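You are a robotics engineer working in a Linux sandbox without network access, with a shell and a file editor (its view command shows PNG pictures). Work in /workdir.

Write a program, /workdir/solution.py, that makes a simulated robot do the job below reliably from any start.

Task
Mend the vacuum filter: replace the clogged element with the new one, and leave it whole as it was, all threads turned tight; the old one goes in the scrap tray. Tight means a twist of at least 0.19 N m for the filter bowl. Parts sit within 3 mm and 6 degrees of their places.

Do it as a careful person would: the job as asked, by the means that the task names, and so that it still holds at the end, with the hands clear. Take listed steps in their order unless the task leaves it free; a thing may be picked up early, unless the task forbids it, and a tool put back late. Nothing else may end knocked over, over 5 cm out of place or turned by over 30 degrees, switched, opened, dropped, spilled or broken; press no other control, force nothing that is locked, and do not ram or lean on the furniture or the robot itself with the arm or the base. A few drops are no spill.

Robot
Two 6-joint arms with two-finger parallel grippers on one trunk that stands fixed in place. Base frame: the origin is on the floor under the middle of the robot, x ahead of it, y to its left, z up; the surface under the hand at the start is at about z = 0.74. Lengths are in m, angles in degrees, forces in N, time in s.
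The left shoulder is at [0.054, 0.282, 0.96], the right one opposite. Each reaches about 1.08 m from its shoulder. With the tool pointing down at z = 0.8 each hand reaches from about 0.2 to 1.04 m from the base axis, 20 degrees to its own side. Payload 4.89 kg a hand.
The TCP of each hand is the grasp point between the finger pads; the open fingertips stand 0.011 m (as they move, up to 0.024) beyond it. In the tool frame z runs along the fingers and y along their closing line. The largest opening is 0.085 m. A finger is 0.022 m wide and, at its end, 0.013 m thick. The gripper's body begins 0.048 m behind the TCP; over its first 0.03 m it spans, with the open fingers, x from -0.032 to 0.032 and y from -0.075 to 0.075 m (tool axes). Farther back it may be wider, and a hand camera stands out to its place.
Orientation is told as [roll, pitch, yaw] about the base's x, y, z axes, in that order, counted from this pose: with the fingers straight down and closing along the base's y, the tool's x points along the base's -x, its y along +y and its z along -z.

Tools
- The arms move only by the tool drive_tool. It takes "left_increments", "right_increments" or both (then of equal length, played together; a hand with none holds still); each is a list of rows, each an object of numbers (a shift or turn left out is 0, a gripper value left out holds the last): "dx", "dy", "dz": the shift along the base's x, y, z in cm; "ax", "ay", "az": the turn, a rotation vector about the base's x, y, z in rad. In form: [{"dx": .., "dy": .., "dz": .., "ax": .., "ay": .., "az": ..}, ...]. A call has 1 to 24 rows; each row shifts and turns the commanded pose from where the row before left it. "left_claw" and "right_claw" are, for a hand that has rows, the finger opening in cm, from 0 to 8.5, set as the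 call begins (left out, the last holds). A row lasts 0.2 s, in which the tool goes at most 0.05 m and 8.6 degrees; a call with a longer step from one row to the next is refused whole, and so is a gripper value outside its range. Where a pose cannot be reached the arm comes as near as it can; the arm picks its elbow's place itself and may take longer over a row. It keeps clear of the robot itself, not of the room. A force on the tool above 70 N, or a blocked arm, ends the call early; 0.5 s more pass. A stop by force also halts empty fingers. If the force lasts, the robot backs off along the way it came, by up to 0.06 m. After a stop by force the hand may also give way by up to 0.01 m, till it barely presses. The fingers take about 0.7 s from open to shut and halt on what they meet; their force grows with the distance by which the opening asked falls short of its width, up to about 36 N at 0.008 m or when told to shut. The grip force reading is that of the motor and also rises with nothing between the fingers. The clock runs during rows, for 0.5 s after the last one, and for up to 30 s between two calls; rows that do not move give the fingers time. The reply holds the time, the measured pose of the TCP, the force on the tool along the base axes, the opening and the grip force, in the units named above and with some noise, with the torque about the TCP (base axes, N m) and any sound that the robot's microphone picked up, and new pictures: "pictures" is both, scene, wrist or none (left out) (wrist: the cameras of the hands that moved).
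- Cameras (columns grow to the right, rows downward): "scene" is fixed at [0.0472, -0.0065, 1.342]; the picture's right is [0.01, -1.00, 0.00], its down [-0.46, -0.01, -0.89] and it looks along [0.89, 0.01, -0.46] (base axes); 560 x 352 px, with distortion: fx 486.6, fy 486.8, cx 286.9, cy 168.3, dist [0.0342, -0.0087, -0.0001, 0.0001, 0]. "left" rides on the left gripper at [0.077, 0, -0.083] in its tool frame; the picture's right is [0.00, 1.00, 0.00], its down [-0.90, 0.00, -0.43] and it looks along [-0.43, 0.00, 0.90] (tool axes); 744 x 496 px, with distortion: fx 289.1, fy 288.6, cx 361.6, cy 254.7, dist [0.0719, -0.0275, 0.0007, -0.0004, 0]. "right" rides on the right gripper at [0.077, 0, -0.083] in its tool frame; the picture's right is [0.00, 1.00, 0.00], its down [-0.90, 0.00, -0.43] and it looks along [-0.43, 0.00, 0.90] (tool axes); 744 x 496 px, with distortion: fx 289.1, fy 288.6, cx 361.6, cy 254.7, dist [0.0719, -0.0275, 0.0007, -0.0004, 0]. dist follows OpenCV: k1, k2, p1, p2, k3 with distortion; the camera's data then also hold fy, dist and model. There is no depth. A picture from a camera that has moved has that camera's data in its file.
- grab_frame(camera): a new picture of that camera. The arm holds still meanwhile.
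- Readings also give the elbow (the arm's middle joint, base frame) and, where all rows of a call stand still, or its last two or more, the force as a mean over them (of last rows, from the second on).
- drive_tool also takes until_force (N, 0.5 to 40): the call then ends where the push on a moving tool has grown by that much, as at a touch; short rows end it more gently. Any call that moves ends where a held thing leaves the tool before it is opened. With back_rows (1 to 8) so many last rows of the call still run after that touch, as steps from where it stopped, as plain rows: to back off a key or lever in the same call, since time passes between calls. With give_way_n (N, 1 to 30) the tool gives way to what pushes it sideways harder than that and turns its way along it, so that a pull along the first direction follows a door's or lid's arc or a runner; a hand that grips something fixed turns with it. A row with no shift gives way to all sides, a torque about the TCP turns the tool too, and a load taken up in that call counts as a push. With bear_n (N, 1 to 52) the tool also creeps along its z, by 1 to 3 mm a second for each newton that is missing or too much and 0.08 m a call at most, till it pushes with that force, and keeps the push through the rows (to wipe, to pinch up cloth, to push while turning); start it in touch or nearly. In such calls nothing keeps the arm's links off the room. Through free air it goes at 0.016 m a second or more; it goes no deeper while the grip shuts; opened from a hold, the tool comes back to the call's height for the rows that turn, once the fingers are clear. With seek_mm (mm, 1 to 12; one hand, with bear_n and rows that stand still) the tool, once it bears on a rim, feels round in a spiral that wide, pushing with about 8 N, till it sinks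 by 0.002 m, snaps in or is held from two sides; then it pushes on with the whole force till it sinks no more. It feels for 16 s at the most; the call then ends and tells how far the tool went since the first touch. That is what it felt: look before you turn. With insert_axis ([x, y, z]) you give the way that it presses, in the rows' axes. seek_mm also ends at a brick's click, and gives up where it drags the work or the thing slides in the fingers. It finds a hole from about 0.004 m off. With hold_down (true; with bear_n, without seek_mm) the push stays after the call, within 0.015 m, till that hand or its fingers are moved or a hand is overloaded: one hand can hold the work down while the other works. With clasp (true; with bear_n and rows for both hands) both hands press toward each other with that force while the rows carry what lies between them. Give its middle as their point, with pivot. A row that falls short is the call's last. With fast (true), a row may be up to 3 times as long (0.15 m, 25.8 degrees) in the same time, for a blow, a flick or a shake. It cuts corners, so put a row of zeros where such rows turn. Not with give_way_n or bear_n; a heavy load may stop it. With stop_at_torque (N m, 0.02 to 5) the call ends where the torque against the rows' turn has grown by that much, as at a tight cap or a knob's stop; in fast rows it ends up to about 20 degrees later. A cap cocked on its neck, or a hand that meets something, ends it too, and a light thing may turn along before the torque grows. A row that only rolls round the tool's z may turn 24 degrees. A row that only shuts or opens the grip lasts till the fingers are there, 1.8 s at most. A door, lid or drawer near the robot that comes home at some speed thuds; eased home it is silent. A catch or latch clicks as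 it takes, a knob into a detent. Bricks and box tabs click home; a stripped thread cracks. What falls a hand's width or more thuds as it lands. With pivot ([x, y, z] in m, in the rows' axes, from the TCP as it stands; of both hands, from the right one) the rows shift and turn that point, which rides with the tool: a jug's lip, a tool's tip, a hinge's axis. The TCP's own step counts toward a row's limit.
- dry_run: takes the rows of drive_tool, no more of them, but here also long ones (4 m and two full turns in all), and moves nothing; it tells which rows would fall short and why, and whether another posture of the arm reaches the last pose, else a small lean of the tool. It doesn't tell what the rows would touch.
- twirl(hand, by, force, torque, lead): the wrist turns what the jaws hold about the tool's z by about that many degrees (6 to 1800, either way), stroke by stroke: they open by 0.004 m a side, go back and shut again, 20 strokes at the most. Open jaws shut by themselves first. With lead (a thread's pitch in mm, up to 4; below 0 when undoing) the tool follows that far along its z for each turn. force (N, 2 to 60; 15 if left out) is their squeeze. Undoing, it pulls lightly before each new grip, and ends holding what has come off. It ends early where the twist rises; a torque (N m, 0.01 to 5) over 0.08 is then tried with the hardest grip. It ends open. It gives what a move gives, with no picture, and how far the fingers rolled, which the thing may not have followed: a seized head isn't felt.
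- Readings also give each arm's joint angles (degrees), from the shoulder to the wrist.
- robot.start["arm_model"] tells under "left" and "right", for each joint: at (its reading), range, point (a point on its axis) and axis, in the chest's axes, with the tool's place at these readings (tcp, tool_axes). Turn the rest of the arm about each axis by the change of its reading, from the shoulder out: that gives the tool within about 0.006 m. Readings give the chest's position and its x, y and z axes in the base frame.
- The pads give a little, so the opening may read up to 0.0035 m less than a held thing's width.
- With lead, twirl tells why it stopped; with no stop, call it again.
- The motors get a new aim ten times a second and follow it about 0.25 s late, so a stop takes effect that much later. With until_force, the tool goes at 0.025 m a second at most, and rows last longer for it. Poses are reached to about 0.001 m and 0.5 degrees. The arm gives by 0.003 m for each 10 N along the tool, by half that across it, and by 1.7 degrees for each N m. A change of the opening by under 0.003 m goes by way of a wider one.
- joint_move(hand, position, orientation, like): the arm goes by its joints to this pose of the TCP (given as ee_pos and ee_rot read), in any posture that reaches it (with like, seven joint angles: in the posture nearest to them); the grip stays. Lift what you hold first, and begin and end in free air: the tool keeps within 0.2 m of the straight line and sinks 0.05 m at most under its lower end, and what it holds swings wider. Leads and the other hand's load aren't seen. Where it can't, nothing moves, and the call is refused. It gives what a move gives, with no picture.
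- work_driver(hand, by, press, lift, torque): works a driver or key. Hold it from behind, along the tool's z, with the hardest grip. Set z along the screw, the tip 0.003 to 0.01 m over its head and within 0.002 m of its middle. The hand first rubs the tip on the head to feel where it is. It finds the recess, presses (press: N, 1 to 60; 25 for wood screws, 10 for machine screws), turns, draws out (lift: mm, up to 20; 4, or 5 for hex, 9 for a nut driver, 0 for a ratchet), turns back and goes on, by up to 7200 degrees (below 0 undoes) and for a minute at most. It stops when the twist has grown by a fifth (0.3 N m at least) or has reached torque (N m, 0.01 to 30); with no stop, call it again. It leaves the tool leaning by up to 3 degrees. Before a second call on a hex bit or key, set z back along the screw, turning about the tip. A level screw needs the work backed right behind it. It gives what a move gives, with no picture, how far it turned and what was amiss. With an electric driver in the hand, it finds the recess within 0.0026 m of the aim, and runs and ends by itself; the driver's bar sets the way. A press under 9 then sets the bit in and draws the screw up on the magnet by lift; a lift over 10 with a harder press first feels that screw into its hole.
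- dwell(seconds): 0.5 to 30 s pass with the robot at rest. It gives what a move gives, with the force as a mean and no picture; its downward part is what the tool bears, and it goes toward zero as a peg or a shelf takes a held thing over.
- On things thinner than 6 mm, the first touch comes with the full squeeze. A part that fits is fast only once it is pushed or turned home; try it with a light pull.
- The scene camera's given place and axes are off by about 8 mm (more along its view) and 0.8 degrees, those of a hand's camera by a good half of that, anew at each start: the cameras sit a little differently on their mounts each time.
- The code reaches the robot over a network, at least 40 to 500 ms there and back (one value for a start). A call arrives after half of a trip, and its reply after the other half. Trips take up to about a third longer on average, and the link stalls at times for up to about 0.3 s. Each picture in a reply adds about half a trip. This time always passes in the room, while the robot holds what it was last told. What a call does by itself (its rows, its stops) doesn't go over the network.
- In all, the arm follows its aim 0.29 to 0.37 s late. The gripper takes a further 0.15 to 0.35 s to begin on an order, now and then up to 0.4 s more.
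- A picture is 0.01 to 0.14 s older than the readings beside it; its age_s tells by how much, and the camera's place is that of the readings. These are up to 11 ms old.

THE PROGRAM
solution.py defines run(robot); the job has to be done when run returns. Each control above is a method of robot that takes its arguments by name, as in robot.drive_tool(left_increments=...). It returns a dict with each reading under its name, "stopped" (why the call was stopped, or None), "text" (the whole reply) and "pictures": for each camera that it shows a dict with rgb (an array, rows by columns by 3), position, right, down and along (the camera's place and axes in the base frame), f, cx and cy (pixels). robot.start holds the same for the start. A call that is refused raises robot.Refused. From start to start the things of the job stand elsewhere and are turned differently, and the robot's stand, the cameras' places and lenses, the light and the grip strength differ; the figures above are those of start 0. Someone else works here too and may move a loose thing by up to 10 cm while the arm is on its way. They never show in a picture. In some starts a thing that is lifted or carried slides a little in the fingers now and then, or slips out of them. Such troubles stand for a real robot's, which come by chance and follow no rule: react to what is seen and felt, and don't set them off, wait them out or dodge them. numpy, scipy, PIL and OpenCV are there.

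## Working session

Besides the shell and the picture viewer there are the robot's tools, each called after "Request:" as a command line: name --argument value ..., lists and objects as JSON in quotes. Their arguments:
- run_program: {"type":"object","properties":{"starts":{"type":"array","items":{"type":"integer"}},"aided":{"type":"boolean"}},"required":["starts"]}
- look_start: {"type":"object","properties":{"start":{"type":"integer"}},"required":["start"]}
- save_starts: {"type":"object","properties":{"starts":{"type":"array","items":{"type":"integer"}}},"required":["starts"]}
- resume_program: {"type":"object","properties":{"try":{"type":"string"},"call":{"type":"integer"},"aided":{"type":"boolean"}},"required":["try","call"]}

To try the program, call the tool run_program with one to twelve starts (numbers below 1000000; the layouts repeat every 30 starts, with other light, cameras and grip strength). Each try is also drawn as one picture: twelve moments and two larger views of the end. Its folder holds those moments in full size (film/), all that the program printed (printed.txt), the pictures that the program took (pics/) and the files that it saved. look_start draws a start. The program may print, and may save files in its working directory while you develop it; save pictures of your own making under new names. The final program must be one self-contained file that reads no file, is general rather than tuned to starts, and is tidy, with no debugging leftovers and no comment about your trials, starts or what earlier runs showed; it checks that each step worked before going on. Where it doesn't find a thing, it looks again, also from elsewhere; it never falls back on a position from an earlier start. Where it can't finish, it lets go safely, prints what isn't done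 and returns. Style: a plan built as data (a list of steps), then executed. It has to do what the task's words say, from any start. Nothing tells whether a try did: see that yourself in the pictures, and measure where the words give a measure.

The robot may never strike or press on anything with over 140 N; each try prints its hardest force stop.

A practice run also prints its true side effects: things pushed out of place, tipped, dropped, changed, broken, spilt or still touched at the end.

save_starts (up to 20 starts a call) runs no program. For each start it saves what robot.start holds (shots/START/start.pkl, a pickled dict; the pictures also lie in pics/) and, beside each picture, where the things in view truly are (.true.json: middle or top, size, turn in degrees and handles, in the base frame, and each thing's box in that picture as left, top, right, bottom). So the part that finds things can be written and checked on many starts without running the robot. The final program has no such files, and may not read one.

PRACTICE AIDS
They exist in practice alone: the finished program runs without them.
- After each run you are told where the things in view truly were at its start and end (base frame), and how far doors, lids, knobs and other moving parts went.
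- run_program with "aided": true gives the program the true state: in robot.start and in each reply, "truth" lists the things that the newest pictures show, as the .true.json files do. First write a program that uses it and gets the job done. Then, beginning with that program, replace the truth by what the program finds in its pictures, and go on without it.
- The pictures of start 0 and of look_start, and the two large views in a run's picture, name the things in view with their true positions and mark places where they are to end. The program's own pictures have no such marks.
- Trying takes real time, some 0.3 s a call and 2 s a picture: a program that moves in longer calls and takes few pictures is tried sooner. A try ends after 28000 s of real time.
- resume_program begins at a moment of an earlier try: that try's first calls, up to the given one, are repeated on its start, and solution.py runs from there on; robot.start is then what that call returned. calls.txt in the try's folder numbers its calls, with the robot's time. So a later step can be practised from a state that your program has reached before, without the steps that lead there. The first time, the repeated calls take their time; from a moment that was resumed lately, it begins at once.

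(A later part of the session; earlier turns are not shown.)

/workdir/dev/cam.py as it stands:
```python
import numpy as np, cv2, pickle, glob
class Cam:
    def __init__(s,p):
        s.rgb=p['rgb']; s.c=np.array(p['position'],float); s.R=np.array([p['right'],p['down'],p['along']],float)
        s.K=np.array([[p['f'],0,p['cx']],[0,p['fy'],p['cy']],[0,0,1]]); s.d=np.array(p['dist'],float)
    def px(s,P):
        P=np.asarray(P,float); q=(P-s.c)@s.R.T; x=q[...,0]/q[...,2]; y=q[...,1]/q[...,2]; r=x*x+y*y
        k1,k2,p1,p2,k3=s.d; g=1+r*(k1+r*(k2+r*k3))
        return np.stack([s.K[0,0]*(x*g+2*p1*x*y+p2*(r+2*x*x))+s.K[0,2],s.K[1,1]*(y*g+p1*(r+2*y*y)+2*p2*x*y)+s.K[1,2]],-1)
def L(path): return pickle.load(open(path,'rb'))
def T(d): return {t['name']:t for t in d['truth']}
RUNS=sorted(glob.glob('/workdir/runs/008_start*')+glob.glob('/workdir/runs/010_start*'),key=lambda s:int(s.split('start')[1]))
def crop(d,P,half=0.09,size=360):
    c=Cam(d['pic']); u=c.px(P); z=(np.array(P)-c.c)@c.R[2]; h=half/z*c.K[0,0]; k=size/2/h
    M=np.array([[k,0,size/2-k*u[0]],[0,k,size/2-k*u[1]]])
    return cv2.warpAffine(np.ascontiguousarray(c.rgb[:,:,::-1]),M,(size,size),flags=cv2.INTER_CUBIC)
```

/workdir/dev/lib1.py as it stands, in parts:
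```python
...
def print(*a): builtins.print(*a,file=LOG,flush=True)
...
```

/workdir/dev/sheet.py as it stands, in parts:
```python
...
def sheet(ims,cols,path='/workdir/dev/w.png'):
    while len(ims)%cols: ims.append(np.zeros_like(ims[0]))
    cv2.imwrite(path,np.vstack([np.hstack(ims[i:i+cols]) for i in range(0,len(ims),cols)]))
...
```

View /workdir/dev/w.png

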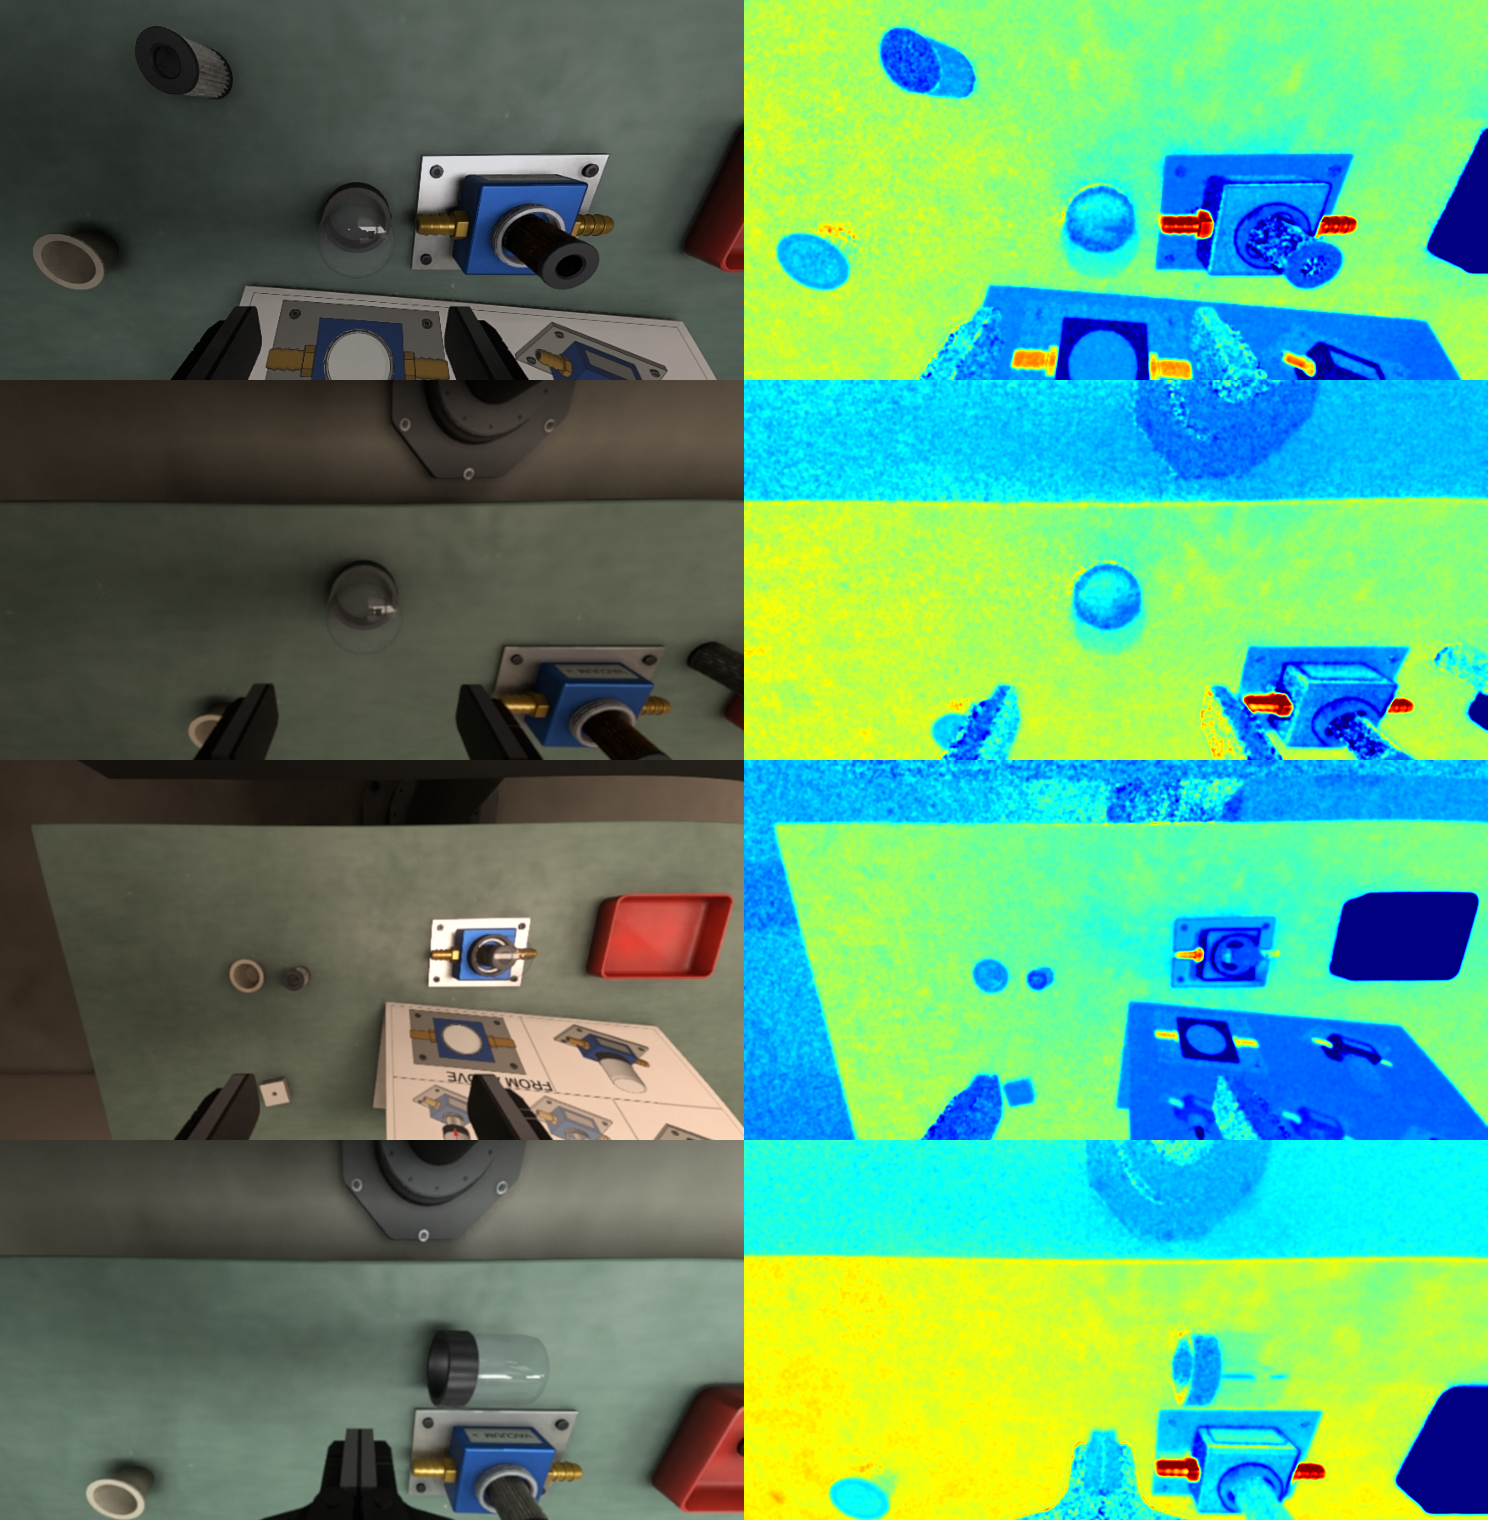

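```bash
cd /workdir; cat dev/e7.py; cut -c1-170 runs/009_start6/log.txt | head -70
```

```text
import builtins
LOG=open('log.txt','w')
def print(*a): builtins.print(*a,file=LOG,flush=True)
def run(robot):
    h=Hand(robot,'right')
    h.go([0.42,-0.2,1.1],0,0); h.go([0.42,-0.2,0.95])
    aim=h.pos.copy()
    def mv(d,n=1,tag='',**kw):
        nonlocal aim
        h.rows([dict(dx=d[0]*100/n,dy=d[1]*100/n,dz=d[2]*100/n)]*n,tag,**kw); aim=aim+d
        print('ERR',tag,np.round((h.pos-aim)*1000,1),h.get('ee_rot'))
    for i in range(6): mv(np.array([0,0,0.08*(-1)**(i+1)]),2,'big')
    for i in range(6): mv(np.array([0,0,0.08*(-1)**(i+1)]),12,'bigslow')
    for i in range(6): mv(np.array([0,0,0.02*(-1)**(i+1)]),2,'mid')
    for i in range(6): mv(np.array([0,0,0.02*(-1)**(i+1)]),2,'miduntil',until_force=10)
    for i in range(6): mv(np.array([0,0,0.002*(-1)**(i+1)]),1,'small')
    for i in range(6): mv(np.array([0.0004*(-1)**(i+1),0,0]),1,'tiny')
    for i in range(3): mv(np.array([0,0,0]),1,'zero')
[go] t=2.0 p=[0.4198, -0.1961, 1.1028] r=[-0.1, -0.2, 0.0] F=[0.3, 0.4, 0.2] M=[-0.01, 0.03, 0.01] gap=0.0851 g=0.0
[go] t=3.6 p=[0.4195, -0.2014, 0.9475] r=[0.0, 0.2, -0.1] F=[-0.6, -0.2, -0.6] M=[-0.04, 0.02, 0.03] gap=0.0851 g=0.1
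[big] t=4.9 p=[0.4199, -0.1992, 0.8694] r=[0.0, 0.1, -0.1] F=[-0.4, 0.2, 0.5] M=[-0.03, 0.0, 0.0] gap=0.0851 g=0.0
ERR big [0.4 2.2 1.9] [0.0, 0.1, -0.1]
[big] t=6.1 p=[0.417, -0.2009, 0.9527] r=[0.0, -0.1, 0.0] F=[0.3, -0.1, -0.1] M=[0.0, 0.05, 0.0] gap=0.0851 g=0.0
ERR big [-2.5  0.5  5.2] [0.0, -0.1, 0.0]
[big] t=7.3 p=[0.4201, -0.2005, 0.8706] r=[0.0, 0.2, 0.0] F=[-0.3, 0.0, 0.3] M=[-0.01, 0.0, -0.03] gap=0.0851 g=0.1
ERR big [0.6 0.9 3.1] [0.0, 0.2, 0.0]
[big] t=8.5 p=[0.4191, -0.1983, 0.9507] r=[-0.1, -0.1, 0.0] F=[0.4, 0.4, 0.6] M=[-0.01, -0.03, -0.03] gap=0.0851 g=0.1
ERR big [-0.4  3.1  3.2] [-0.1, -0.1, 0.0]
[big] t=9.8 p=[0.4167, -0.1953, 0.8695] r=[-0.1, 0.0, 0.0] F=[0.4, -0.3, -0.5] M=[-0.05, 0.06, -0.01] gap=0.0851 g=0.1
ERR big [-2.8  6.1  2. ] [-0.1, 0.0, 0.0]
[big] t=11.0 p=[0.4197, -0.1985, 0.9476] r=[0.0, -0.1, 0.0] F=[0.5, -1.1, -0.3] M=[0.0, 0.01, -0.02] gap=0.0851 g=0.1
ERR big [0.2 2.9 0.1] [0.0, -0.1, 0.0]
[bigslow] t=14.2 p=[0.4196, -0.2002, 0.8677] r=[-0.1, 0.0, 0.0] F=[-0.1, -0.7, 0.3] M=[-0.01, 0.03, -0.02] gap=0.0851 g=0.0
ERR bigslow [0.1 1.2 0.2] [-0.1, 0.0, 0.0]
[bigslow] t=17.4 p=[0.4187, -0.2001, 0.9495] r=[-0.1, 0.0, 0.0] F=[0.6, -0.6, -1.1] M=[0.01, -0.03, 0.01] gap=0.0851 g=0.0
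ERR bigslow [-0.8  1.3  2. ] [-0.1, 0.0, 0.0]
[bigslow] t=20.7 p=[0.4209, -0.201, 0.8696] r=[-0.1, 0.0, 0.0] F=[0.0, -0.3, 0.2] M=[-0.02, 0.0, 0.01] gap=0.0851 g=0.1
ERR bigslow [1.4 0.4 2.1] [-0.1, 0.0, 0.0]
[bigslow] t=23.9 p=[0.4182, -0.1977, 0.9487] r=[-0.1, 0.0, 0.0] F=[0.1, 0.7, -0.2] M=[0.01, 0.01, -0.03] gap=0.0851 g=0.0
ERR bigslow [-1.3  3.7  1.2] [-0.1, 0.0, 0.0]
[bigslow] t=27.1 p=[0.4199, -0.1994, 0.8683] r=[-0.1, 0.0, 0.0] F=[-1.4, 0.3, -0.5] M=[0.0, 0.02, -0.03] gap=0.0851 g=0.0
ERR bigslow [0.4 2.  0.8] [-0.1, 0.0, 0.0]
[bigslow] t=30.3 p=[0.4205, -0.2005, 0.9486] r=[-0.1, 0.0, 0.0] F=[0.6, -0.7, 0.2] M=[0.01, 0.02, -0.02] gap=0.0851 g=0.1
ERR bigslow [1.  0.9 1.1] [-0.1, 0.0, 0.0]
[mid] t=31.6 p=[0.4202, -0.2004, 0.9276] r=[-0.1, 0.0, 0.0] F=[-0.4, -0.5, -0.2] M=[-0.02, 0.02, 0.0] gap=0.0851 g=0.0
ERR mid [0.7 1.  0.1] [-0.1, 0.0, 0.0]
[mid] t=32.8 p=[0.4203, -0.198, 0.9476] r=[-0.1, 0.0, 0.0] F=[1.4, -0.1, -0.5] M=[0.0, -0.03, -0.02] gap=0.0851 g=0.0
ERR mid [0.8 3.4 0.1] [-0.1, 0.0, 0.0]
[mid] t=34.0 p=[0.4182, -0.1995, 0.9287] r=[-0.1, 0.0, 0.0] F=[-0.2, 0.0, 0.4] M=[0.0, 0.02, 0.0] gap=0.0851 g=0.1
ERR mid [-1.3  1.9  1.2] [-0.1, 0.0, 0.0]
[mid] t=35.2 p=[0.4197, -0.2017, 0.9492] r=[-0.1, 0.0, 0.0] F=[-0.3, 0.6, -0.1] M=[-0.01, 0.0, -0.03] gap=0.0851 g=0.0
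ERR mid [ 0.2 -0.3  1.7] [-0.1, 0.0, 0.0]
[mid] t=36.5 p=[0.4189, -0.2016, 0.9292] r=[-0.1, 0.0, 0.0] F=[0.2, -0.2, 0.9] M=[0.0, 0.01, 0.03] gap=0.0851 g=0.1
ERR mid [-0.6 -0.2  1.7] [-0.1, 0.0, 0.0]
[mid] t=37.7 p=[0.4191, -0.2029, 0.951] r=[-0.1, 0.0, 0.0] F=[0.5, -0.2, 0.4] M=[0.01, 0.02, -0.01] gap=0.0851 g=0.1
ERR mid [-0.4 -1.5  3.5] [-0.1, 0.0, 0.0]
[miduntil] t=39.3 p=[0.419, -0.2032, 0.929] r=[-0.1, 0.0, 0.0] F=[1.2, 0.3, -1.1] M=[-0.01, -0.01, 0.0] gap=0.0851 g=0.1
ERR miduntil [-0.5 -1.8  1.5] [-0.1, 0.0, 0.0]
[miduntil] t=41.0 p=[0.4193, -0.2008, 0.949] r=[-0.1, 0.0, 0.0] F=[-0.1, 0.5, -0.1] M=[0.0, 0.01, 0.0] gap=0.0851 g=0.0
ERR miduntil [-0.2  0.6  1.5] [-0.1, 0.0, 0.0]
[miduntil] t=42.6 p=[0.4195, -0.2009, 0.9299] r=[-0.1, 0.0, 0.0] F=[0.7, 0.1, -0.1] M=[-0.02, -0.01, 0.0] gap=0.0851 g=0.0
ERR miduntil [0.  0.5 2.4] [-0.1, 0.0, 0.0]
[miduntil] t=44.2 p=[0.4187, -0.2018, 0.9502] r=[-0.1, 0.0, 0.0] F=[-0.4, 0.2, -0.2] M=[0.0, -0.02, -0.03] gap=0.0851 g=0.1
ERR miduntil [-0.8 -0.4  2.7] [-0.1, 0.0, 0.0]
[miduntil] t=45.8 p=[0.4191, -0.2006, 0.9288] r=[-0.1, 0.0, 0.0] F=[-0.1, 0.3, -0.2] M=[0.0, -0.01, -0.02] gap=0.0851 g=0.0
ERR miduntil [-0.4  0.8  1.3] [-0.1, 0.0, 0.0]
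[miduntil] t=47.4 p=[0.4196, -0.1989, 0.9492] r=[-0.1, 0.0, 0.0] F=[0.3, 0.8, 0.5] M=[-0.03, 0.03, -0.02] gap=0.0851 g=0.1
ERR miduntil [0.1 2.5 1.7] [-0.1, 0.0, 0.0]
[small] t=48.5 p=[0.419, -0.1993, 0.9469] r=[-0.1, 0.0, 0.0] F=[-0.1, 0.6, -0.4] M=[0.01, -0.04, 0.02] gap=0.0851 g=0.1
ERR small [-0.5  2.1  1.4] [-0.1, 0.0, 0.0]
[small] t=49.5 p=[0.4196, -0.2007, 0.9484] r=[-0.1, 0.0, 0.0] F=[-1.1, 0.3, 0.0] M=[-0.02, -0.03, 0.03] gap=0.0851 g=0.1
ERR small [0.1 0.7 0.9] [-0.1, 0.0, 0.0]
[small] t=50.5 p=[0.4198, -0.1991, 0.9462] r=[-0.1, 0.0, 0.0] F=[1.0, -0.4, 0.5] M=[0.0, -0.01, -0.02] gap=0.0851 g=0.0
ERR small [0.3 2.3 0.7] [-0.1, 0.0, 0.0]
[small] t=51.5 p=[0.4194, -0.2002, 0.9485] r=[-0.1, 0.0, 0.0] F=[0.6, 0.5, 0.2] M=[0.0, 0.0, 0.02] gap=0.0851 g=0.0
ERR small [-0.1  1.2  1. ] [-0.1, 0.0, 0.0]
[small] t=52.6 p=[0.4207, -0.2, 0.9457] r=[-0.1, 0.0, 0.0] F=[-0.2, 0.5, 0.0] M=[0.02, -0.01, 0.0] gap=0.0851 g=0.0
ERR small [1.2 1.4 0.2] [-0.1, 0.0, 0.0]
[small] t=53.6 p=[0.4203, -0.2006, 0.9489] r=[-0.1, 0.0, 0.0] F=[0.2, -0.7, 0.4] M=[0.01, 0.02, 0.02] gap=0.0851 g=0.1
ERR small [0.8 0.8 1.4] [-0.1, 0.0, 0.0]
[tiny] t=54.6 p=[0.4204, -0.1993, 0.949] r=[-0.1, 0.0, 0.0] F=[0.6, -0.2, 0.0] M=[0.03, -0.03, 0.02] gap=0.0851 g=0.0
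ERR tiny [1.3 2.1 1.5] [-0.1, 0.0, 0.0]
[tiny] t=55.6 p=[0.4208, -0.2002, 0.9497] r=[-0.1, 0.0, 0.0] F=[-0.6, 0.2, 1.2] M=[0.04, 0.03, 0.01] gap=0.0851 g=0.1
ERR tiny [1.3 1.2 2.2] [-0.1, 0.0, 0.0]
[tiny] t=56.7 p=[0.4194, -0.1992, 0.9489] r=[-0.1, 0.0, 0.0] F=[-0.5, 0.5, -0.3] M=[0.01, 0.0, -0.02] gap=0.0851 g=0.0
ERR tiny [0.3 2.2 1.4] [-0.1, 0.0, 0.0]
[tiny] t=57.7 p=[0.4198, -0.2003, 0.9487] r=[-0.1, 0.0, 0.0] F=[-0.3, -0.3, 0.0] M=[-0.01, 0.02, 0.03] gap=0.0851 g=0.1
ERR tiny [0.3 1.1 1.2] [-0.1, 0.0, 0.0]
```

```bash
cd /workdir; grep -n "touch\]" -A45 runs/010_start13/log.txt | cut -c1-230 | head -70; grep -n "undo\]" runs/010_start13/log.txt | cut -c1-200
```

```text
142:[touch] t=170.1 p=[0.3856, 0.0506, 0.8374] r=[-0.2, -0.1, 29.7] F=[-0.3, 0.4, 1.2] M=[0.02, 0.02, 0.04] gap=0.0531 g=33.1
143-    TEXT: ["stopped in row 2 (right hand): the force on the tool changed by as much as was asked; the commanded pose now lies on the row's line, as far along as the tool got"]
144-[grip] t=171.5 p=[0.3851, 0.049, 0.8371] r=[-0.2, -0.1, 29.7] F=[0.25, 0.21, 0.03] M=[-0.02, 0.01, 0.02] gap=0.0706 g=0.0
145-   SEE bowl_on filter bowl ([0.385, 0.05, 0.826], 'rel', [-0.1, 1.0, -11.1], 'yaw', -148.0, 'tilt', 0) gap 0.0706
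146-[go] t=173.4 p=[0.3833, 0.049, 0.8292] r=[-0.2, -0.1, 29.7] F=[0.2, 0.7, -0.3] M=[0.01, 0.0, 0.05] gap=0.0706 g=0.0
147-   ERR [-1.7 -1.  -0.8]
148-[go] t=175.1 p=[0.3833, 0.0493, 0.8294] r=[0.2, -0.1, 90.3] F=[0.3, -0.2, 0.9] M=[0.0, -0.03, 0.03] gap=0.0706 g=0.1
149-   ERR [-1.2 -0.4 -0.4]
150-[grip] t=177.0 p=[0.3841, 0.049, 0.8313] r=[0.1, -0.1, 90.2] F=[0.5, 0.18, 0.57] M=[0.01, 0.04, -0.04] gap=0.0529 g=32.5
151-[screw] t=180.8 p=[0.3845, 0.0497, 0.8279] r=[0.1, -0.1, -89.9] F=[2.1, 2.0, 4.4] M=[0.0, 0.06, 0.05] gap=0.0529 g=32.7
152-   SEE screw filter bowl ([0.385, 0.05, 0.824], 'rel', [0.5, 0.3, -3.9], 'yaw', 32.0, 'tilt', 0) gap 0.0529
153-[grip] t=183.0 p=[0.3846, 0.0497, 0.8279] r=[0.1, -0.1, -90.0] F=[-0.18, 0.16, 0.11] M=[0.01, 0.0, -0.01] gap=0.0707 g=0.0
154-[go] t=184.1 p=[0.3846, 0.0497, 0.828] r=[0.1, -0.1, -90.0] F=[-0.2, 0.0, -0.1] M=[0.0, -0.01, -0.02] gap=0.0707 g=0.1
155-   ERR [-0.4 -0.3 -2. ]
156-[go] t=186.7 p=[0.3839, 0.0506, 0.8293] r=[0.2, -0.3, 90.2] F=[-0.4, 1.0, -0.1] M=[0.0, -0.02, 0.02] gap=0.0707 g=0.0
157-   ERR [-1.   0.7 -0.1]
158-[grip] t=188.8 p=[0.3841, 0.0506, 0.8296] r=[0.1, -0.3, 90.1] F=[0.23, -0.03, 0.25] M=[0.0, -0.02, -0.02] gap=0.0527 g=32.5
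159-[screw] t=192.7 p=[0.385, 0.0499, 0.8281] r=[0.1, -0.3, -90.0] F=[-0.4, -0.2, 4.8] M=[-0.01, 0.02, 0.06] gap=0.0527 g=32.5
160-   SEE screw filter bowl ([0.385, 0.05, 0.823], 'rel', [0.0, 0.1, -5.1], 'yaw', -148.0, 'tilt', 0) gap 0.0527
161-[grip] t=195.2 p=[0.3849, 0.0499, 0.8281] r=[0.1, -0.3, -90.1] F=[0.12, -0.23, 0.27] M=[0.0, -0.04, 0.03] gap=0.0707 g=0.1
162-[go] t=196.2 p=[0.385, 0.0499, 0.8281] r=[0.1, -0.3, -90.1] F=[-0.2, -0.2, 0.1] M=[0.02, -0.02, -0.01] gap=0.0707 g=0.2
163-   ERR [ 0.  -0.1 -1.9]
164-[go] t=198.9 p=[0.3843, 0.0495, 0.8294] r=[0.0, -0.2, 90.1] F=[0.8, 0.2, 0.2] M=[-0.01, 0.01, 0.01] gap=0.0707 g=0.1
165-   ERR [-0.7 -0.5 -0. ]
166-[grip] t=201.4 p=[0.3858, 0.0502, 0.8269] r=[-0.1, -0.2, 89.9] F=[0.33, -0.09, -0.09] M=[-0.02, 0.01, 0.01] gap=0.0529 g=33.3
167-[screw] t=205.3 p=[0.3845, 0.0512, 0.8258] r=[-0.1, -0.2, -90.0] F=[-1.1, -1.1, 2.6] M=[0.01, 0.01, 0.05] gap=0.0529 g=33.7
168-   SEE screw filter bowl ([0.385, 0.05, 0.821], 'rel', [0.5, -1.2, -4.8], 'yaw', 32.0, 'tilt', 0) gap 0.0529
169-[grip] t=207.0 p=[0.3844, 0.0492, 0.8255] r=[-0.1, -0.2, -90.0] F=[-0.28, -0.19, 1.11] M=[0.0, 0.01, 0.01] gap=0.0707 g=0.1
170-[go] t=208.5 p=[0.3848, 0.0482, 0.8289] r=[-0.1, -0.2, -90.0] F=[0.1, -0.3, 0.0] M=[0.03, -0.01, -0.03] gap=0.0707 g=0.1
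171-   ERR [-0.2 -1.8 -1.1]
172-[go] t=211.1 p=[0.3847, 0.0485, 0.8287] r=[0.0, -0.3, 90.2] F=[-0.6, 0.4, 0.2] M=[0.0, 0.0, 0.04] gap=0.0707 g=0.1
173-   ERR [-0.2 -1.  -1. ]
174-[grip] t=213.7 p=[0.3847, 0.0485, 0.8289] r=[-0.1, -0.2, 90.1] F=[0.02, -0.03, 0.09] M=[0.05, 0.01, -0.01] gap=0.0526 g=33.8
175-[screw] t=217.5 p=[0.386, 0.0507, 0.8298] r=[0.0, -0.1, -90.1] F=[-3.3, 5.7, 5.0] M=[-0.11, 0.04, 0.05] gap=0.0526 g=32.7
176-   SEE screw filter bowl ([0.385, 0.05, 0.82], 'rel', [-1.0, -0.7, -9.8], 'yaw', -148.0, 'tilt', 0) gap 0.0526
177-[grip] t=219.7 p=[0.386, 0.0508, 0.8298] r=[0.0, -0.1, -90.1] F=[-0.12, 0.09, 0.36] M=[0.0, 0.02, -0.01] gap=0.0706 g=0.1
178-[go] t=220.8 p=[0.3834, 0.0487, 0.826] r=[0.0, -0.1, -90.1] F=[-0.6, 1.1, -0.3] M=[-0.03, 0.03, -0.03] gap=0.0706 g=0.1
179-   ERR [-1.6 -1.3 -4. ]
180-[go] t=223.4 p=[0.3837, 0.0484, 0.8261] r=[0.2, -0.3, 90.1] F=[0.0, 0.0, -0.8] M=[-0.02, 0.01, 0.01] gap=0.0706 g=0.0
181-   ERR [-0.8 -1.2 -2.7]
182-[grip] t=225.3 p=[0.3861, 0.0483, 0.8257] r=[0.1, -0.1, 90.0] F=[0.75, 0.06, 0.24] M=[0.04, 0.0, 0.0] gap=0.0524 g=33.3
183-[screw] t=229.2 p=[0.3843, 0.0516, 0.8257] r=[0.1, 0.4, -89.5] F=[2.2, 12.4, 4.4] M=[0.15, 0.16, 0.05] gap=0.0524 g=33.1
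184-   SEE screw filter bowl ([0.385, 0.05, 0.818], 'rel', [0.7, -1.6, -7.7], 'yaw', 33.0, 'tilt', 0) gap 0.0524
185-[grip] t=231.5 p=[0.3844, 0.0517, 0.8257] r=[0.1, 0.4, -89.6] F=[-0.34, -0.01, 0.17] M=[0.01, 0.02, -0.01] gap=0.0708 g=0.1
186-[go] t=232.9 p=[0.385, 0.0454, 0.8265] r=[-0.2, -0.1, -89.9] F=[-1.2, -0.5, -0.4] M=[0.02, 0.0, 0.0] gap=0.0708 g=0.1
187-   ERR [ 0.  -4.6 -3.5]
36:[undo] t=50.8 p=[0.3849, 0.0497, 0.8303] r=[0.0, -0.2, 90.1] F=[1.7, 2.1, 2.8] M=[-0.06, 0.03, -0.04] gap=0.0531 g=33.2
42:[undo] t=60.1 p=[0.3859, 0.0512, 0.8305] r=[0.1, -0.2, 90.1] F=[2.1, 1.9, 2.6] M=[-0.05, 0.04, 0.0] gap=0.0531 g=34.0
48:[undo] t=69.5 p=[0.3856, 0.0502, 0.8324] r=[0.0, -0.2, 90.0] F=[2.5, 2.9, 0.3] M=[-0.01, 0.01, -0.03] gap=0.0533 g=33.3
54:[undo] t=79.4 p=[0.3849, 0.0507, 0.8327] r=[0.0, -0.2, 90.3] F=[1.5, 1.7, 0.3] M=[-0.02, 0.03, -0.04] gap=0.0531 g=33.1
60:[undo] t=89.0 p=[0.3846, 0.0507, 0.8347] r=[0.1, -0.3, 90.0] F=[3.1, 2.7, -2.0] M=[-0.03, -0.01, -0.07] gap=0.0536 g=33.2
66:[undo] t=98.7 p=[0.3853, 0.0502, 0.8358] r=[0.0, -0.5, 90.3] F=[1.6, 1.6, -0.4] M=[0.05, -0.04, -0.01] gap=0.0531 g=33.6
```

```bash
cd /workdir; cat > dev/v6.py <<'E'
import sys; sys.path.insert(0,'/workdir/dev')
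from cam import *; from sheet import sheet
ims=[]
def rect(d,f,yaw,z,half=0.09,res=0.00035):
    c=Cam(d['pic']); n=int(2*half/res); a=(np.arange(n)-n/2)*res
    u=np.array([np.cos(np.radians(yaw)),np.sin(np.radians(yaw)),0]); v=np.array([-u[1],u[0],0])
    P=np.array([*f[:2],z])+a[:,None,None]*u+a[None,:,None]*v
    m=c.px(P).astype(np.float32)
    im=cv2.remap(np.ascontiguousarray(c.rgb[:,:,::-1]),m[...,0],m[...,1],cv2.INTER_CUBIC)
    for k in range(-8,9):
        p=int(n/2+k*0.01/res); cv2.line(im,(p,0),(p,8),(0,255,255)); cv2.line(im,(0,p),(8,p),(0,255,255))
    return im
for r in (RUNS[3],RUNS[7]):
  for tag in ('05_','06_','07_'):
    d=L(glob.glob(r+'/'+tag+'*')[0]); t=T(d)['clogged element']
    ims.append(rect(d,t['centre'],t['yaw']+90,0.745))
sheet(ims,3)
E
python dev/v6.py
```

```text
(no output)
```

View /workdir/dev/w.png

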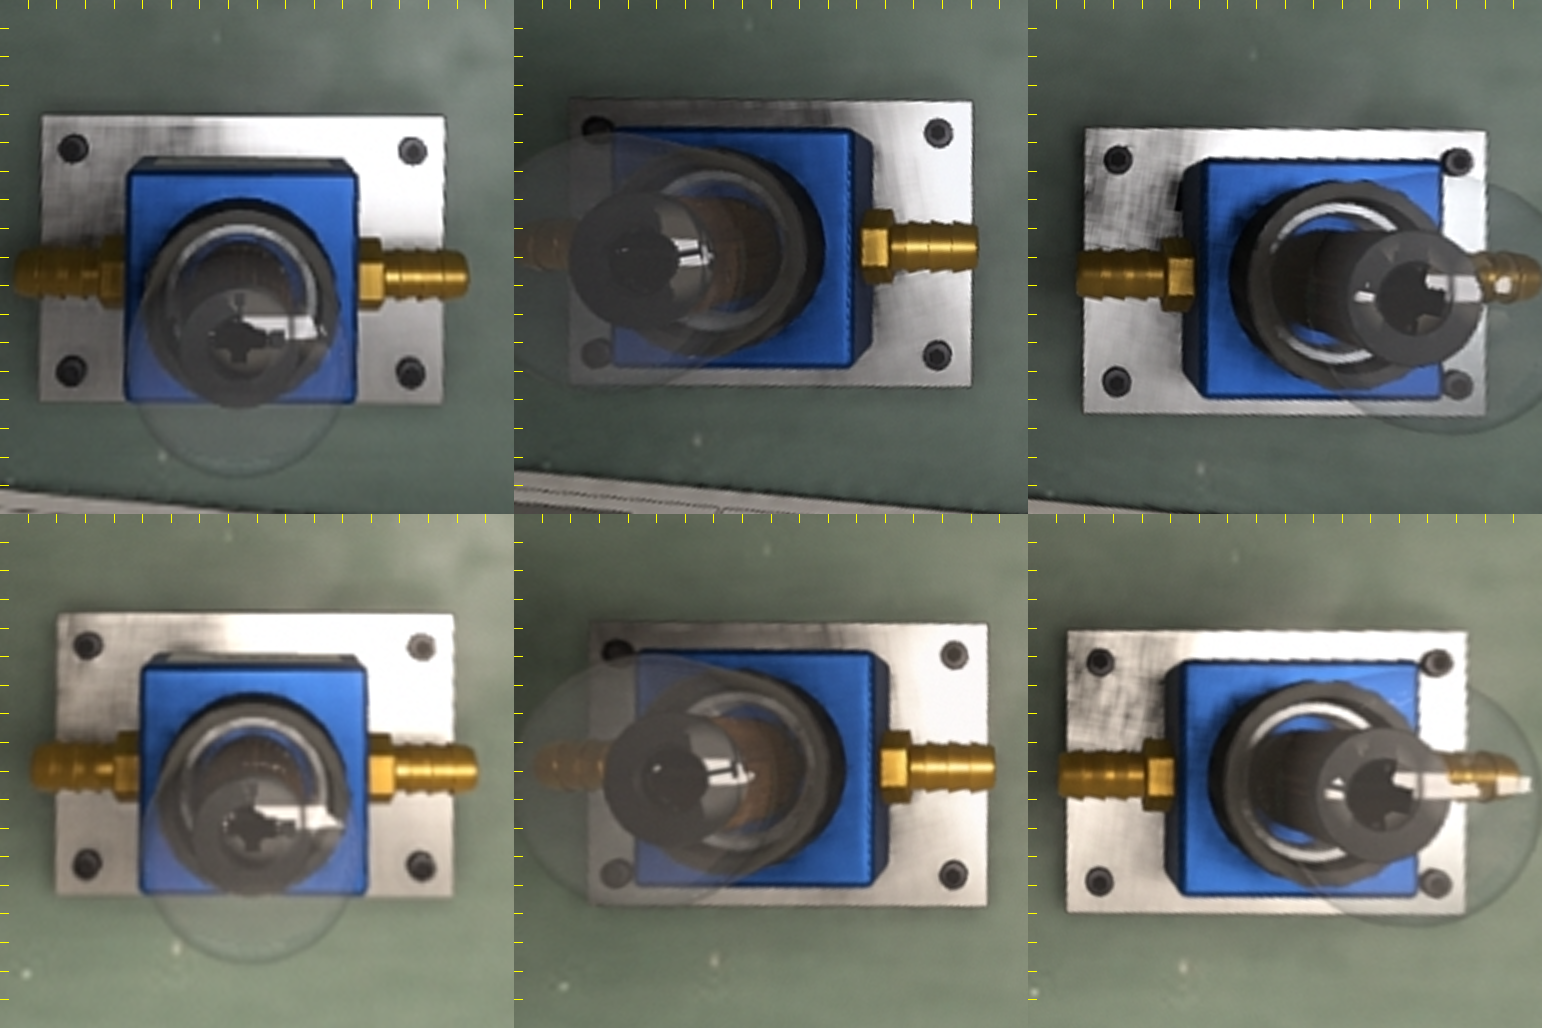

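```bash
cd /workdir; cat > dev/v7.py <<'E'
import sys; sys.path.insert(0,'/workdir/dev')
from cam import *
from scipy.optimize import least_squares
from scipy.spatial.transform import Rotation as Rot
RES=0.00025
a=np.arange(-30,31)*RES; rr=np.hypot(*np.meshgrid(a,a)); TPL=cv2.GaussianBlur((rr>0.0048).astype(np.float32),(0,0),2)
def place(f,S):
    c,s=np.cos(f[2]),np.sin(f[2]); return np.c_[f[0]+c*S[:,0]-s*S[:,1],f[1]+s*S[:,0]+c*S[:,1],S[:,2]]
def cam(d,m):
    c=Cam(d['pic']); c.c=c.c+m[:3]@c.R; c.R=Rot.from_rotvec(m[3:]).as_matrix()@c.R; return c
def sight(d,m,f,S,slack):
    c=cam(d,m); lum=np.log(d['pic']['rgb'].astype(np.float32).mean(2)+20); out=[]
    n=int(slack/RES); a=np.arange(-n-30,n+31)*RES; G=np.stack([*np.meshgrid(a,a,indexing='ij'),np.zeros((len(a),)*2)],-1)
    for k,p in enumerate(place(f,S)):
        u=c.px(p+G).astype(np.float32)
        if u.min()<0 or u[...,0].max()>743 or u[...,1].max()>290: continue
        r=cv2.matchTemplate(cv2.remap(lum,u[...,0],u[...,1],cv2.INTER_CUBIC),TPL,cv2.TM_CCOEFF_NORMED)
        i,j=np.unravel_index(r.argmax(),r.shape)
        if r.max()>0.8: out.append((k,u[i+30,j+30],r.max()))
    return out
def mk(sx,sy,z): return np.array([[i*sx,j*sy,z] for i in(-1,1) for j in(-1,1)])
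def solve(ds,f0,S,free=False):
    x=np.r_[np.zeros(6),f0,0,0,0]
    for slack in (0.01,0.003):
        obs=[(d,sight(d,x[:6],x[6:9],S,slack)) for d in ds]
        def res(x):
            P=place(x[6:9],mk(S[3,0]+x[9],S[3,1]+x[10],S[3,2]+x[11])); r=[]
            for d,o in obs:
                if o: r.append(((cam(d,x[:6]).px(P[[k for k,_,_ in o]])-[u for _,u,_ in o])/0.3).ravel())
            return np.concatenate(r+[x[:3]/0.004,x[3:6]/0.008,x[9:]/(0.01 if free else 1e-6)])
        s=least_squares(res,x,loss='soft_l1',x_scale='jac'); x=s.x
    return x,np.sqrt(np.mean(s.fun[:-9]**2))*0.3,[len(o) for _,o in obs],np.mean([q for _,o in obs for _,_,q in o])
if __name__=='__main__':
  S=mk(0.039,0.059,0.746)
  for free in (True,False):
   for r in RUNS:
    ds=[L(g) for g in sorted(glob.glob(r+'/*_right.pkl')) if any(t in g for t in (('cal','survey','spigot','old_right','new_in','_end') if free else ('cal',)))]
    t=T(L(glob.glob(r+'/08_cal*')[0]))['clogged element']; f0=np.array([*t['centre'][:2],np.radians(t['yaw']+90)])
    x,e,n,q=solve(ds,f0,S,free)
    print(r.split('start')[1].rjust(2),'t',np.round(x[:3]*1000,1),'r',np.round(np.degrees(x[3:6]),2),'err',np.round((x[6:9]-f0)*[1000,1000,57.3],2),np.round(x[9:]*1000,2),round(e,2),n,round(float(q),2))
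E
python dev/v7.py
```

```text
 0 t [ 2.9 -1.6 -0.6] r [ 0.32 -0.27 -0.1 ] err [ 1.09 -0.75  0.29] [-1.45 -1.68 -1.09] 0.56 [3, 0, 4, 3, 3, 4, 4, 4] 0.91
 1 t [ 0.7 -3.   3.6] r [ 0.44 -0.89  0.69] err [ 0.23 -0.35  0.54] [-1.21 -1.29 -1.25] 0.51 [0, 4, 4, 3, 3, 4, 4, 4, 4] 0.94
 3 t [  0.9   0.1 -14.2] r [-0.01  0.57  0.42] err [ 0.1  -0.43  0.12] [-0.25  0.28 -4.92] 0.49 [3, 0, 4, 2, 3, 4, 4, 4] 0.93
 4 t [3.1 0.1 1.6] r [-0.11 -0.55  0.36] err [0.4  0.36 0.12] [-1.01 -0.75  1.58] 0.59 [0, 4, 4, 2, 2, 4, 3, 4, 4] 0.89
 5 t [1.1 1.1 9.2] r [-0.14 -0.11 -0.12] err [ 0.03 -0.33 -0.65] [-1.06 -1.86 -3.44] 0.64 [0, 4, 4, 2, 2, 2, 4, 2, 2] 0.94
 6 t [-1.1  1.5 -1.1] r [ 0.23  0.3  -0.43] err [ 0.11  0.23 -0.64] [-1.15 -1.08  3.72] 0.47 [0, 4, 4, 2, 2, 2, 2, 2, 3] 0.93
 7 t [ 1.8  3.  -8.5] r [-0.36 -0.38 -0.03] err [-0.04  0.15  0.05] [-0.82 -0.76  5.55] 0.64 [1, 3, 4, 2, 3, 4, 3, 4, 4, 4] 0.94
 8 t [ 2.7  8.9 -0.5] r [-0.21  0.17  0.55] err [-0.06 -0.36  0.09] [-0.96 -1.    5.18] 0.69 [2, 3, 4, 3, 3, 4, 4, 4, 4, 3] 0.92
10 t [ 3.3  0.8 -2.1] r [ 0.01  0.63 -0.19] err [-0.01 -0.24 -0.58] [-0.75 -0.05 -0.  ] 0.75 [0, 2, 4, 2, 2, 2, 2, 2, 4, 2] 0.93
11 t [-1.6  0.5 -6.1] r [ 0.49 -0.2   0.1 ] err [-0.33 -0.28 -0.15] [-0.69 -0.49 -1.62] 0.67 [2, 4, 4, 3, 3, 4, 4, 4, 4, 4] 0.94
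12 t [-0.3 -2.2 -1.5] r [-0.03  0.27 -0.15] err [-0.4  -0.1  -0.09] [-0.89 -0.76  1.36] 0.49 [0, 4, 4, 2, 3, 4, 4, 4, 4, 4] 0.94
13 t [-0.2 -1.6 -1.6] r [ 0.53  0.12 -0.08] err [-0.26 -0.59  0.25] [-0.99 -0.81  3.6 ] 0.63 [0, 2, 4, 3, 2, 4, 2, 4, 4, 4] 0.89
14 t [ 3.3 -3.2 -5.2] r [0.02 0.19 0.31] err [ 0.26 -0.02  0.16] [-0.96 -0.74  1.36] 0.58 [0, 4, 4, 2, 3, 4, 4, 4, 4, 4] 0.91
15 t [ 0.4  0.  -9.6] r [-0.01  0.09 -0.08] err [-0.06  0.07  0.1 ] [-0.53 -0.21  3.93] 0.77 [1, 3, 4, 2, 3, 4, 3, 4, 4, 2] 0.93
 0 t [  4.3  -1.6 -10. ] r [ 0.68 -0.05  0.02] err [ 1.04 -0.93  0.21] [-0.  0. -0.] 0.52 [4, 3, 3, 3] 0.94
 1 t [ 2.2 -1.1 -3.9] r [ 0.34 -0.52 -0.15] err [ 0.16 -0.37 -0.44] [-0.  0. -0.] 0.48 [4, 3, 3, 4] 0.95
 3 t [  4.4   3.  -17.9] r [-0.16  1.35  0.3 ] err [ 0.1  -0.52 -0.37] [-0.  0. -0.] 0.52 [4, 2, 3, 4] 0.93
 4 t [ 3.2  2.1 -1.2] r [-0.45 -0.5  -0.13] err [ 0.13  0.47 -0.35] [-0.  0. -0.] 0.45 [4, 2, 2, 3] 0.91
 5 t [-2.9  3.7 -2.6] r [-0.07 -0.93 -0.25] err [-0.45 -0.29 -0.42] [-0.  0. -0.] 0.54 [4, 3, 3, 4] 0.92
 6 t [-3.1  0.3 -3.1] r [ 0.33 -0.14 -0.08] err [ 0.4   0.34 -0.06] [-0.  0. -0.] 0.48 [4, 3, 3, 4] 0.95
 7 t [ 3.5  3.5 -6.6] r [-0.85 -0.1   0.03] err [-0.05  0.06 -0.14] [-0.  0. -0.] 0.47 [4, 3, 3, 4] 0.94
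 8 t [ 5.4  9.2 -0.4] r [-0.65  0.73  0.21] err [-0.41 -0.42 -0.43] [-0.  0. -0.] 0.6 [4, 3, 3, 4] 0.92
10 t [ 0.9  3.5 -2.9] r [-0.64  0.14  0.11] err [-0.34 -0.34 -0.18] [-0.  0. -0.] 0.57 [4, 3, 3, 4] 0.94
11 t [-8.4  3.8 -9.5] r [ 0.01 -1.69 -0.29] err [-0.74  0.04  0.06] [-0.  0. -0.] 0.71 [4, 3, 3, 4] 0.94
12 t [ 0.1 -1.  -4.4] r [-0.23  0.29  0.14] err [-0.39 -0.24  0.03] [-0.  0. -0.] 0.42 [4, 2, 3, 4] 0.94
13 t [-1.4 -2.8 -2.8] r [ 0.62 -0.1  -0.07] err [-0.19 -0.46  0.38] [-0.  0.  0.] 0.66 [4, 3, 2, 4] 0.9
14 t [ 2.5 -2.6 -8.8] r [-0.04  0.08  0.14] err [0.14 0.34 0.07] [-0.  0. -0.] 0.48 [4, 2, 3, 4] 0.92
15 t [-0.6 -3.2 -6.8] r [ 0.36 -0.02 -0.  ] err [0.23 0.23 0.18] [-0.  0. -0.] 0.47 [4, 3, 3, 4] 0.94
```

```bash
cd /workdir; cat > dev/v8.py <<'E'
import sys; sys.path.insert(0,'/workdir/dev')
from v7 import *
S=mk(0.038,0.058,0.747)
D=[]
for r in RUNS:
    gs=[g for g in sorted(glob.glob(r+'/*_right.pkl')) if any(t in g for t in ('cal','survey','spigot','old_right','new_in','_end','new_carried','old_up'))]
    ds=[L(g) for g in gs]
    t=T(L(glob.glob(r+'/08_cal*')[0]))['clogged element']; f0=np.array([*t['centre'][:2],np.radians(t['yaw']+90)])
    x,e,n,q=solve(ds,f0,S,False)
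    obs=[(g.split('/')[-1],d,sight(d,x[:6],x[6:9],S,0.003)) for g,d in zip(gs,ds)]
    print(r.split('start')[1].rjust(2),'t',np.round(x[:3]*1000,1),'r',np.round(np.degrees(x[3:6]),2),'err',np.round((x[6:9]-f0)*[1000,1000,57.3],2),round(e,2),n,round(float(q),2))
    if r in (RUNS[3],RUNS[7],RUNS[12]):
      P=place(x[6:9],S)
      for g,d,o in obs:
        if o:
            e=cam(d,x[:6]).px(P[[k for k,_,_ in o]])-[u for _,u,_ in o]
            print('     ',g[:14].ljust(14),np.round(e.mean(0),2),'|',' '.join(f'{k}:{a:.1f},{b:.1f}' for (k,_,_),(a,b) in zip(o,e-e.mean(0))))
E
python dev/v8.py
```

```text
 0 t [ 4.   1.2 -5.7] r [ 0.08 -0.07 -0.13] err [ 1.29 -0.66  0.17] 0.58 [3, 0, 4, 3, 4, 4, 4, 1, 4] 0.92
 1 t [1.2 0.1 0.1] r [ 0.02 -0.73  0.41] err [ 0.17 -0.2   0.23] 0.59 [0, 4, 4, 3, 3, 4, 4, 4, 4, 3, 4] 0.94
 3 t [ -0.9   3.  -14.3] r [-0.21  0.19  0.28] err [ 0.1  -0.44  0.09] 0.59 [3, 0, 4, 2, 3, 4, 4, 3, 4] 0.92
 4 t [2.4 0.8 2.7] r [-0.3  -0.63  0.17] err [ 0.35  0.64 -0.03] 0.66 [0, 4, 4, 2, 2, 4, 4, 4, 4, 3, 4] 0.89
      04_survey_righ [-0.16 -0.09] | 0:0.2,0.1 1:0.0,-0.1 2:0.2,0.1 3:-0.3,-0.1
      05_cal_right.p [ 0.3  -0.02] | 0:0.5,0.3 1:-0.6,0.3 2:0.4,-0.2 3:-0.3,-0.4
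      06_cal_right.p [0.62 0.31] | 1:0.4,-0.1 3:-0.4,0.1
      07_cal_right.p [-0.25  0.6 ] | 0:-0.0,0.2 2:0.0,-0.2
      08_cal_right.p [1.3  0.87] | 0:0.4,-0.2 1:-0.1,0.1 2:-0.0,0.1 3:-0.3,-0.1
      12_old_right.p [ 0.09 -0.55] | 0:-0.2,-0.6 1:0.4,-0.5 2:-0.7,0.5 3:0.5,0.5
      13_old_up_righ [-0.86  0.41] | 0:-0.3,-0.4 1:0.1,-0.4 2:-0.3,0.4 3:0.4,0.4
      16_spigot_righ [ 0.68 -1.04] | 0:0.1,-0.3 1:-0.2,-0.3 2:-0.2,0.3 3:0.2,0.3
      20_new_carried [-0.75  0.05] | 0:-0.4,-0.1 1:0.0,-0.4 3:0.4,0.5
      21_new_in_righ [-0.15 -0.46] | 0:0.1,-0.2 1:-0.1,-0.2 2:-0.2,0.2 3:0.2,0.2
 5 t [1.9 3.4 1.2] r [-0.16  0.06  0.36] err [-0.86 -0.71 -0.13] 0.63 [0, 4, 4, 3, 3, 4, 4, 4, 4, 4, 4] 0.91
 6 t [-0.5 -0.9  0.4] r [0.54 0.4  0.11] err [ 0.01  0.19 -0.12] 0.7 [2, 4, 4, 3, 3, 4, 4, 4, 4, 4, 4] 0.94
 7 t [ 1.7  0.2 -3. ] r [-0.24 -0.4  -0.06] err [-0.16  0.16  0.02] 0.7 [2, 3, 4, 3, 3, 4, 3, 3, 4, 3, 4, 4] 0.94
 8 t [2.7 7.4 3.4] r [-0.21  0.22  0.47] err [-0.15 -0.47  0.02] 0.85 [2, 3, 4, 3, 3, 4, 4, 4, 4, 4, 4, 3] 0.92
      03_survey_righ [-0.13  0.22] | 2:-0.1,0.0 3:0.1,-0.0
      04_survey_righ [ 0.34 -0.05] | 0:-0.0,0.0 1:0.2,0.0 2:-0.2,-0.1
      05_cal_right.p [-0.23 -1.21] | 0:0.1,-0.1 1:0.1,-0.1 2:-0.3,0.1 3:0.1,0.1
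      06_cal_right.p [ 0.2  -1.04] | 0:1.1,-0.4 1:-0.5,0.2 3:-0.7,0.2
      07_cal_right.p [ 0.19 -0.9 ] | 0:0.1,0.1 1:-0.3,0.2 2:0.2,-0.3
      08_cal_right.p [1.07 0.24] | 0:0.3,0.1 1:-0.1,0.1 2:0.1,0.0 3:-0.2,-0.2
      12_old_right.p [-0.17 -0.51] | 0:0.1,-0.2 1:-0.1,-0.2 2:-0.2,0.2 3:0.2,0.2
      13_old_up_righ [0.68 0.74] | 0:0.2,0.0 1:-0.0,0.0 2:-0.3,-0.2 3:0.2,0.1
      16_spigot_righ [ 1.53 -0.28] | 0:0.1,-0.0 1:0.2,-0.1 2:-0.1,0.0 3:-0.1,0.0
      20_new_carried [-1.35  1.63] | 0:-0.4,-0.1 1:-0.0,-0.0 2:-0.1,0.1 3:0.5,0.1
      21_new_in_righ [-0.69  0.31] | 0:-0.6,-0.3 1:0.4,-0.3 2:-0.4,0.4 3:0.6,0.2
      33_end_right.p [-0.65  0.03] | 1:0.3,0.3 2:-0.3,-0.6 3:-0.0,0.3
10 t [2.1 1.6 0.6] r [-0.15  0.35  0.17] err [-0.08 -0.32 -0.08] 0.78 [2, 4, 4, 3, 3, 4, 4, 4, 4, 4, 4, 4] 0.94
11 t [-2.3  1.1 -6.3] r [ 0.53 -0.35  0.1 ] err [-0.16 -0.34 -0.12] 0.91 [2, 4, 4, 3, 4, 4, 4, 4, 4, 4, 4, 4] 0.93
12 t [-0.8 -2.8 -0.2] r [ 0.03  0.15 -0.14] err [-0.41 -0.07 -0.08] 0.66 [0, 4, 4, 2, 3, 4, 4, 2, 4, 4, 4, 4] 0.94
13 t [ 0.1 -2.5  1. ] r [ 0.51  0.18 -0.16] err [-0.16 -0.63  0.15] 0.64 [0, 2, 4, 3, 2, 4, 2, 3, 4, 2, 4, 4] 0.9
14 t [ 2.9 -4.2 -4. ] r [0.16 0.07 0.38] err [0.27 0.09 0.27] 0.64 [0, 4, 4, 2, 3, 4, 4, 3, 4, 2, 4, 4] 0.91
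      04_survey_righ [ 0.09 -0.  ] | 0:0.1,0.0 1:0.3,-0.0 2:-0.1,0.2 3:-0.2,-0.2
      05_cal_right.p [-0.29 -0.12] | 0:0.0,0.1 1:-0.2,-0.1 2:0.1,0.1 3:0.1,-0.1
      06_cal_right.p [0.42 0.44] | 1:0.2,0.0 3:-0.2,-0.0
      07_cal_right.p [-0.56  0.45] | 0:-0.4,0.4 1:0.0,-0.4 2:0.3,-0.1
      08_cal_right.p [-1.56  0.8 ] | 0:-0.3,-0.2 1:-0.1,-0.2 2:0.0,0.2 3:0.4,0.2
      12_old_right.p [0.33 0.2 ] | 0:0.4,-0.2 1:-0.3,-0.2 2:-0.3,0.3 3:0.2,0.1
      13_old_up_righ [-1.59 -0.13] | 0:0.2,0.1 1:-0.5,-0.2 2:0.4,0.1
      16_spigot_righ [0.15 0.12] | 0:0.2,-0.1 1:-0.1,-0.1 2:-0.1,0.1 3:0.1,0.1
      20_new_carried [ 0.37 -0.73] | 0:0.3,0.0 1:-0.3,-0.0
      21_new_in_righ [ 0.37 -0.8 ] | 0:-0.2,-0.2 1:0.1,-0.5 2:-0.1,0.3 3:0.2,0.3
      33_end_right.p [ 0.27 -0.59] | 0:0.2,0.1 1:-0.1,-0.3 2:0.1,0.2 3:-0.2,-0.1
15 t [-0.8 -2.1 -2.6] r [-0.05 -0.18 -0.25] err [-0.19 -0.02 -0.04] 0.83 [2, 3, 4, 3, 3, 4, 4, 2, 4, 3, 4, 4] 0.94
```

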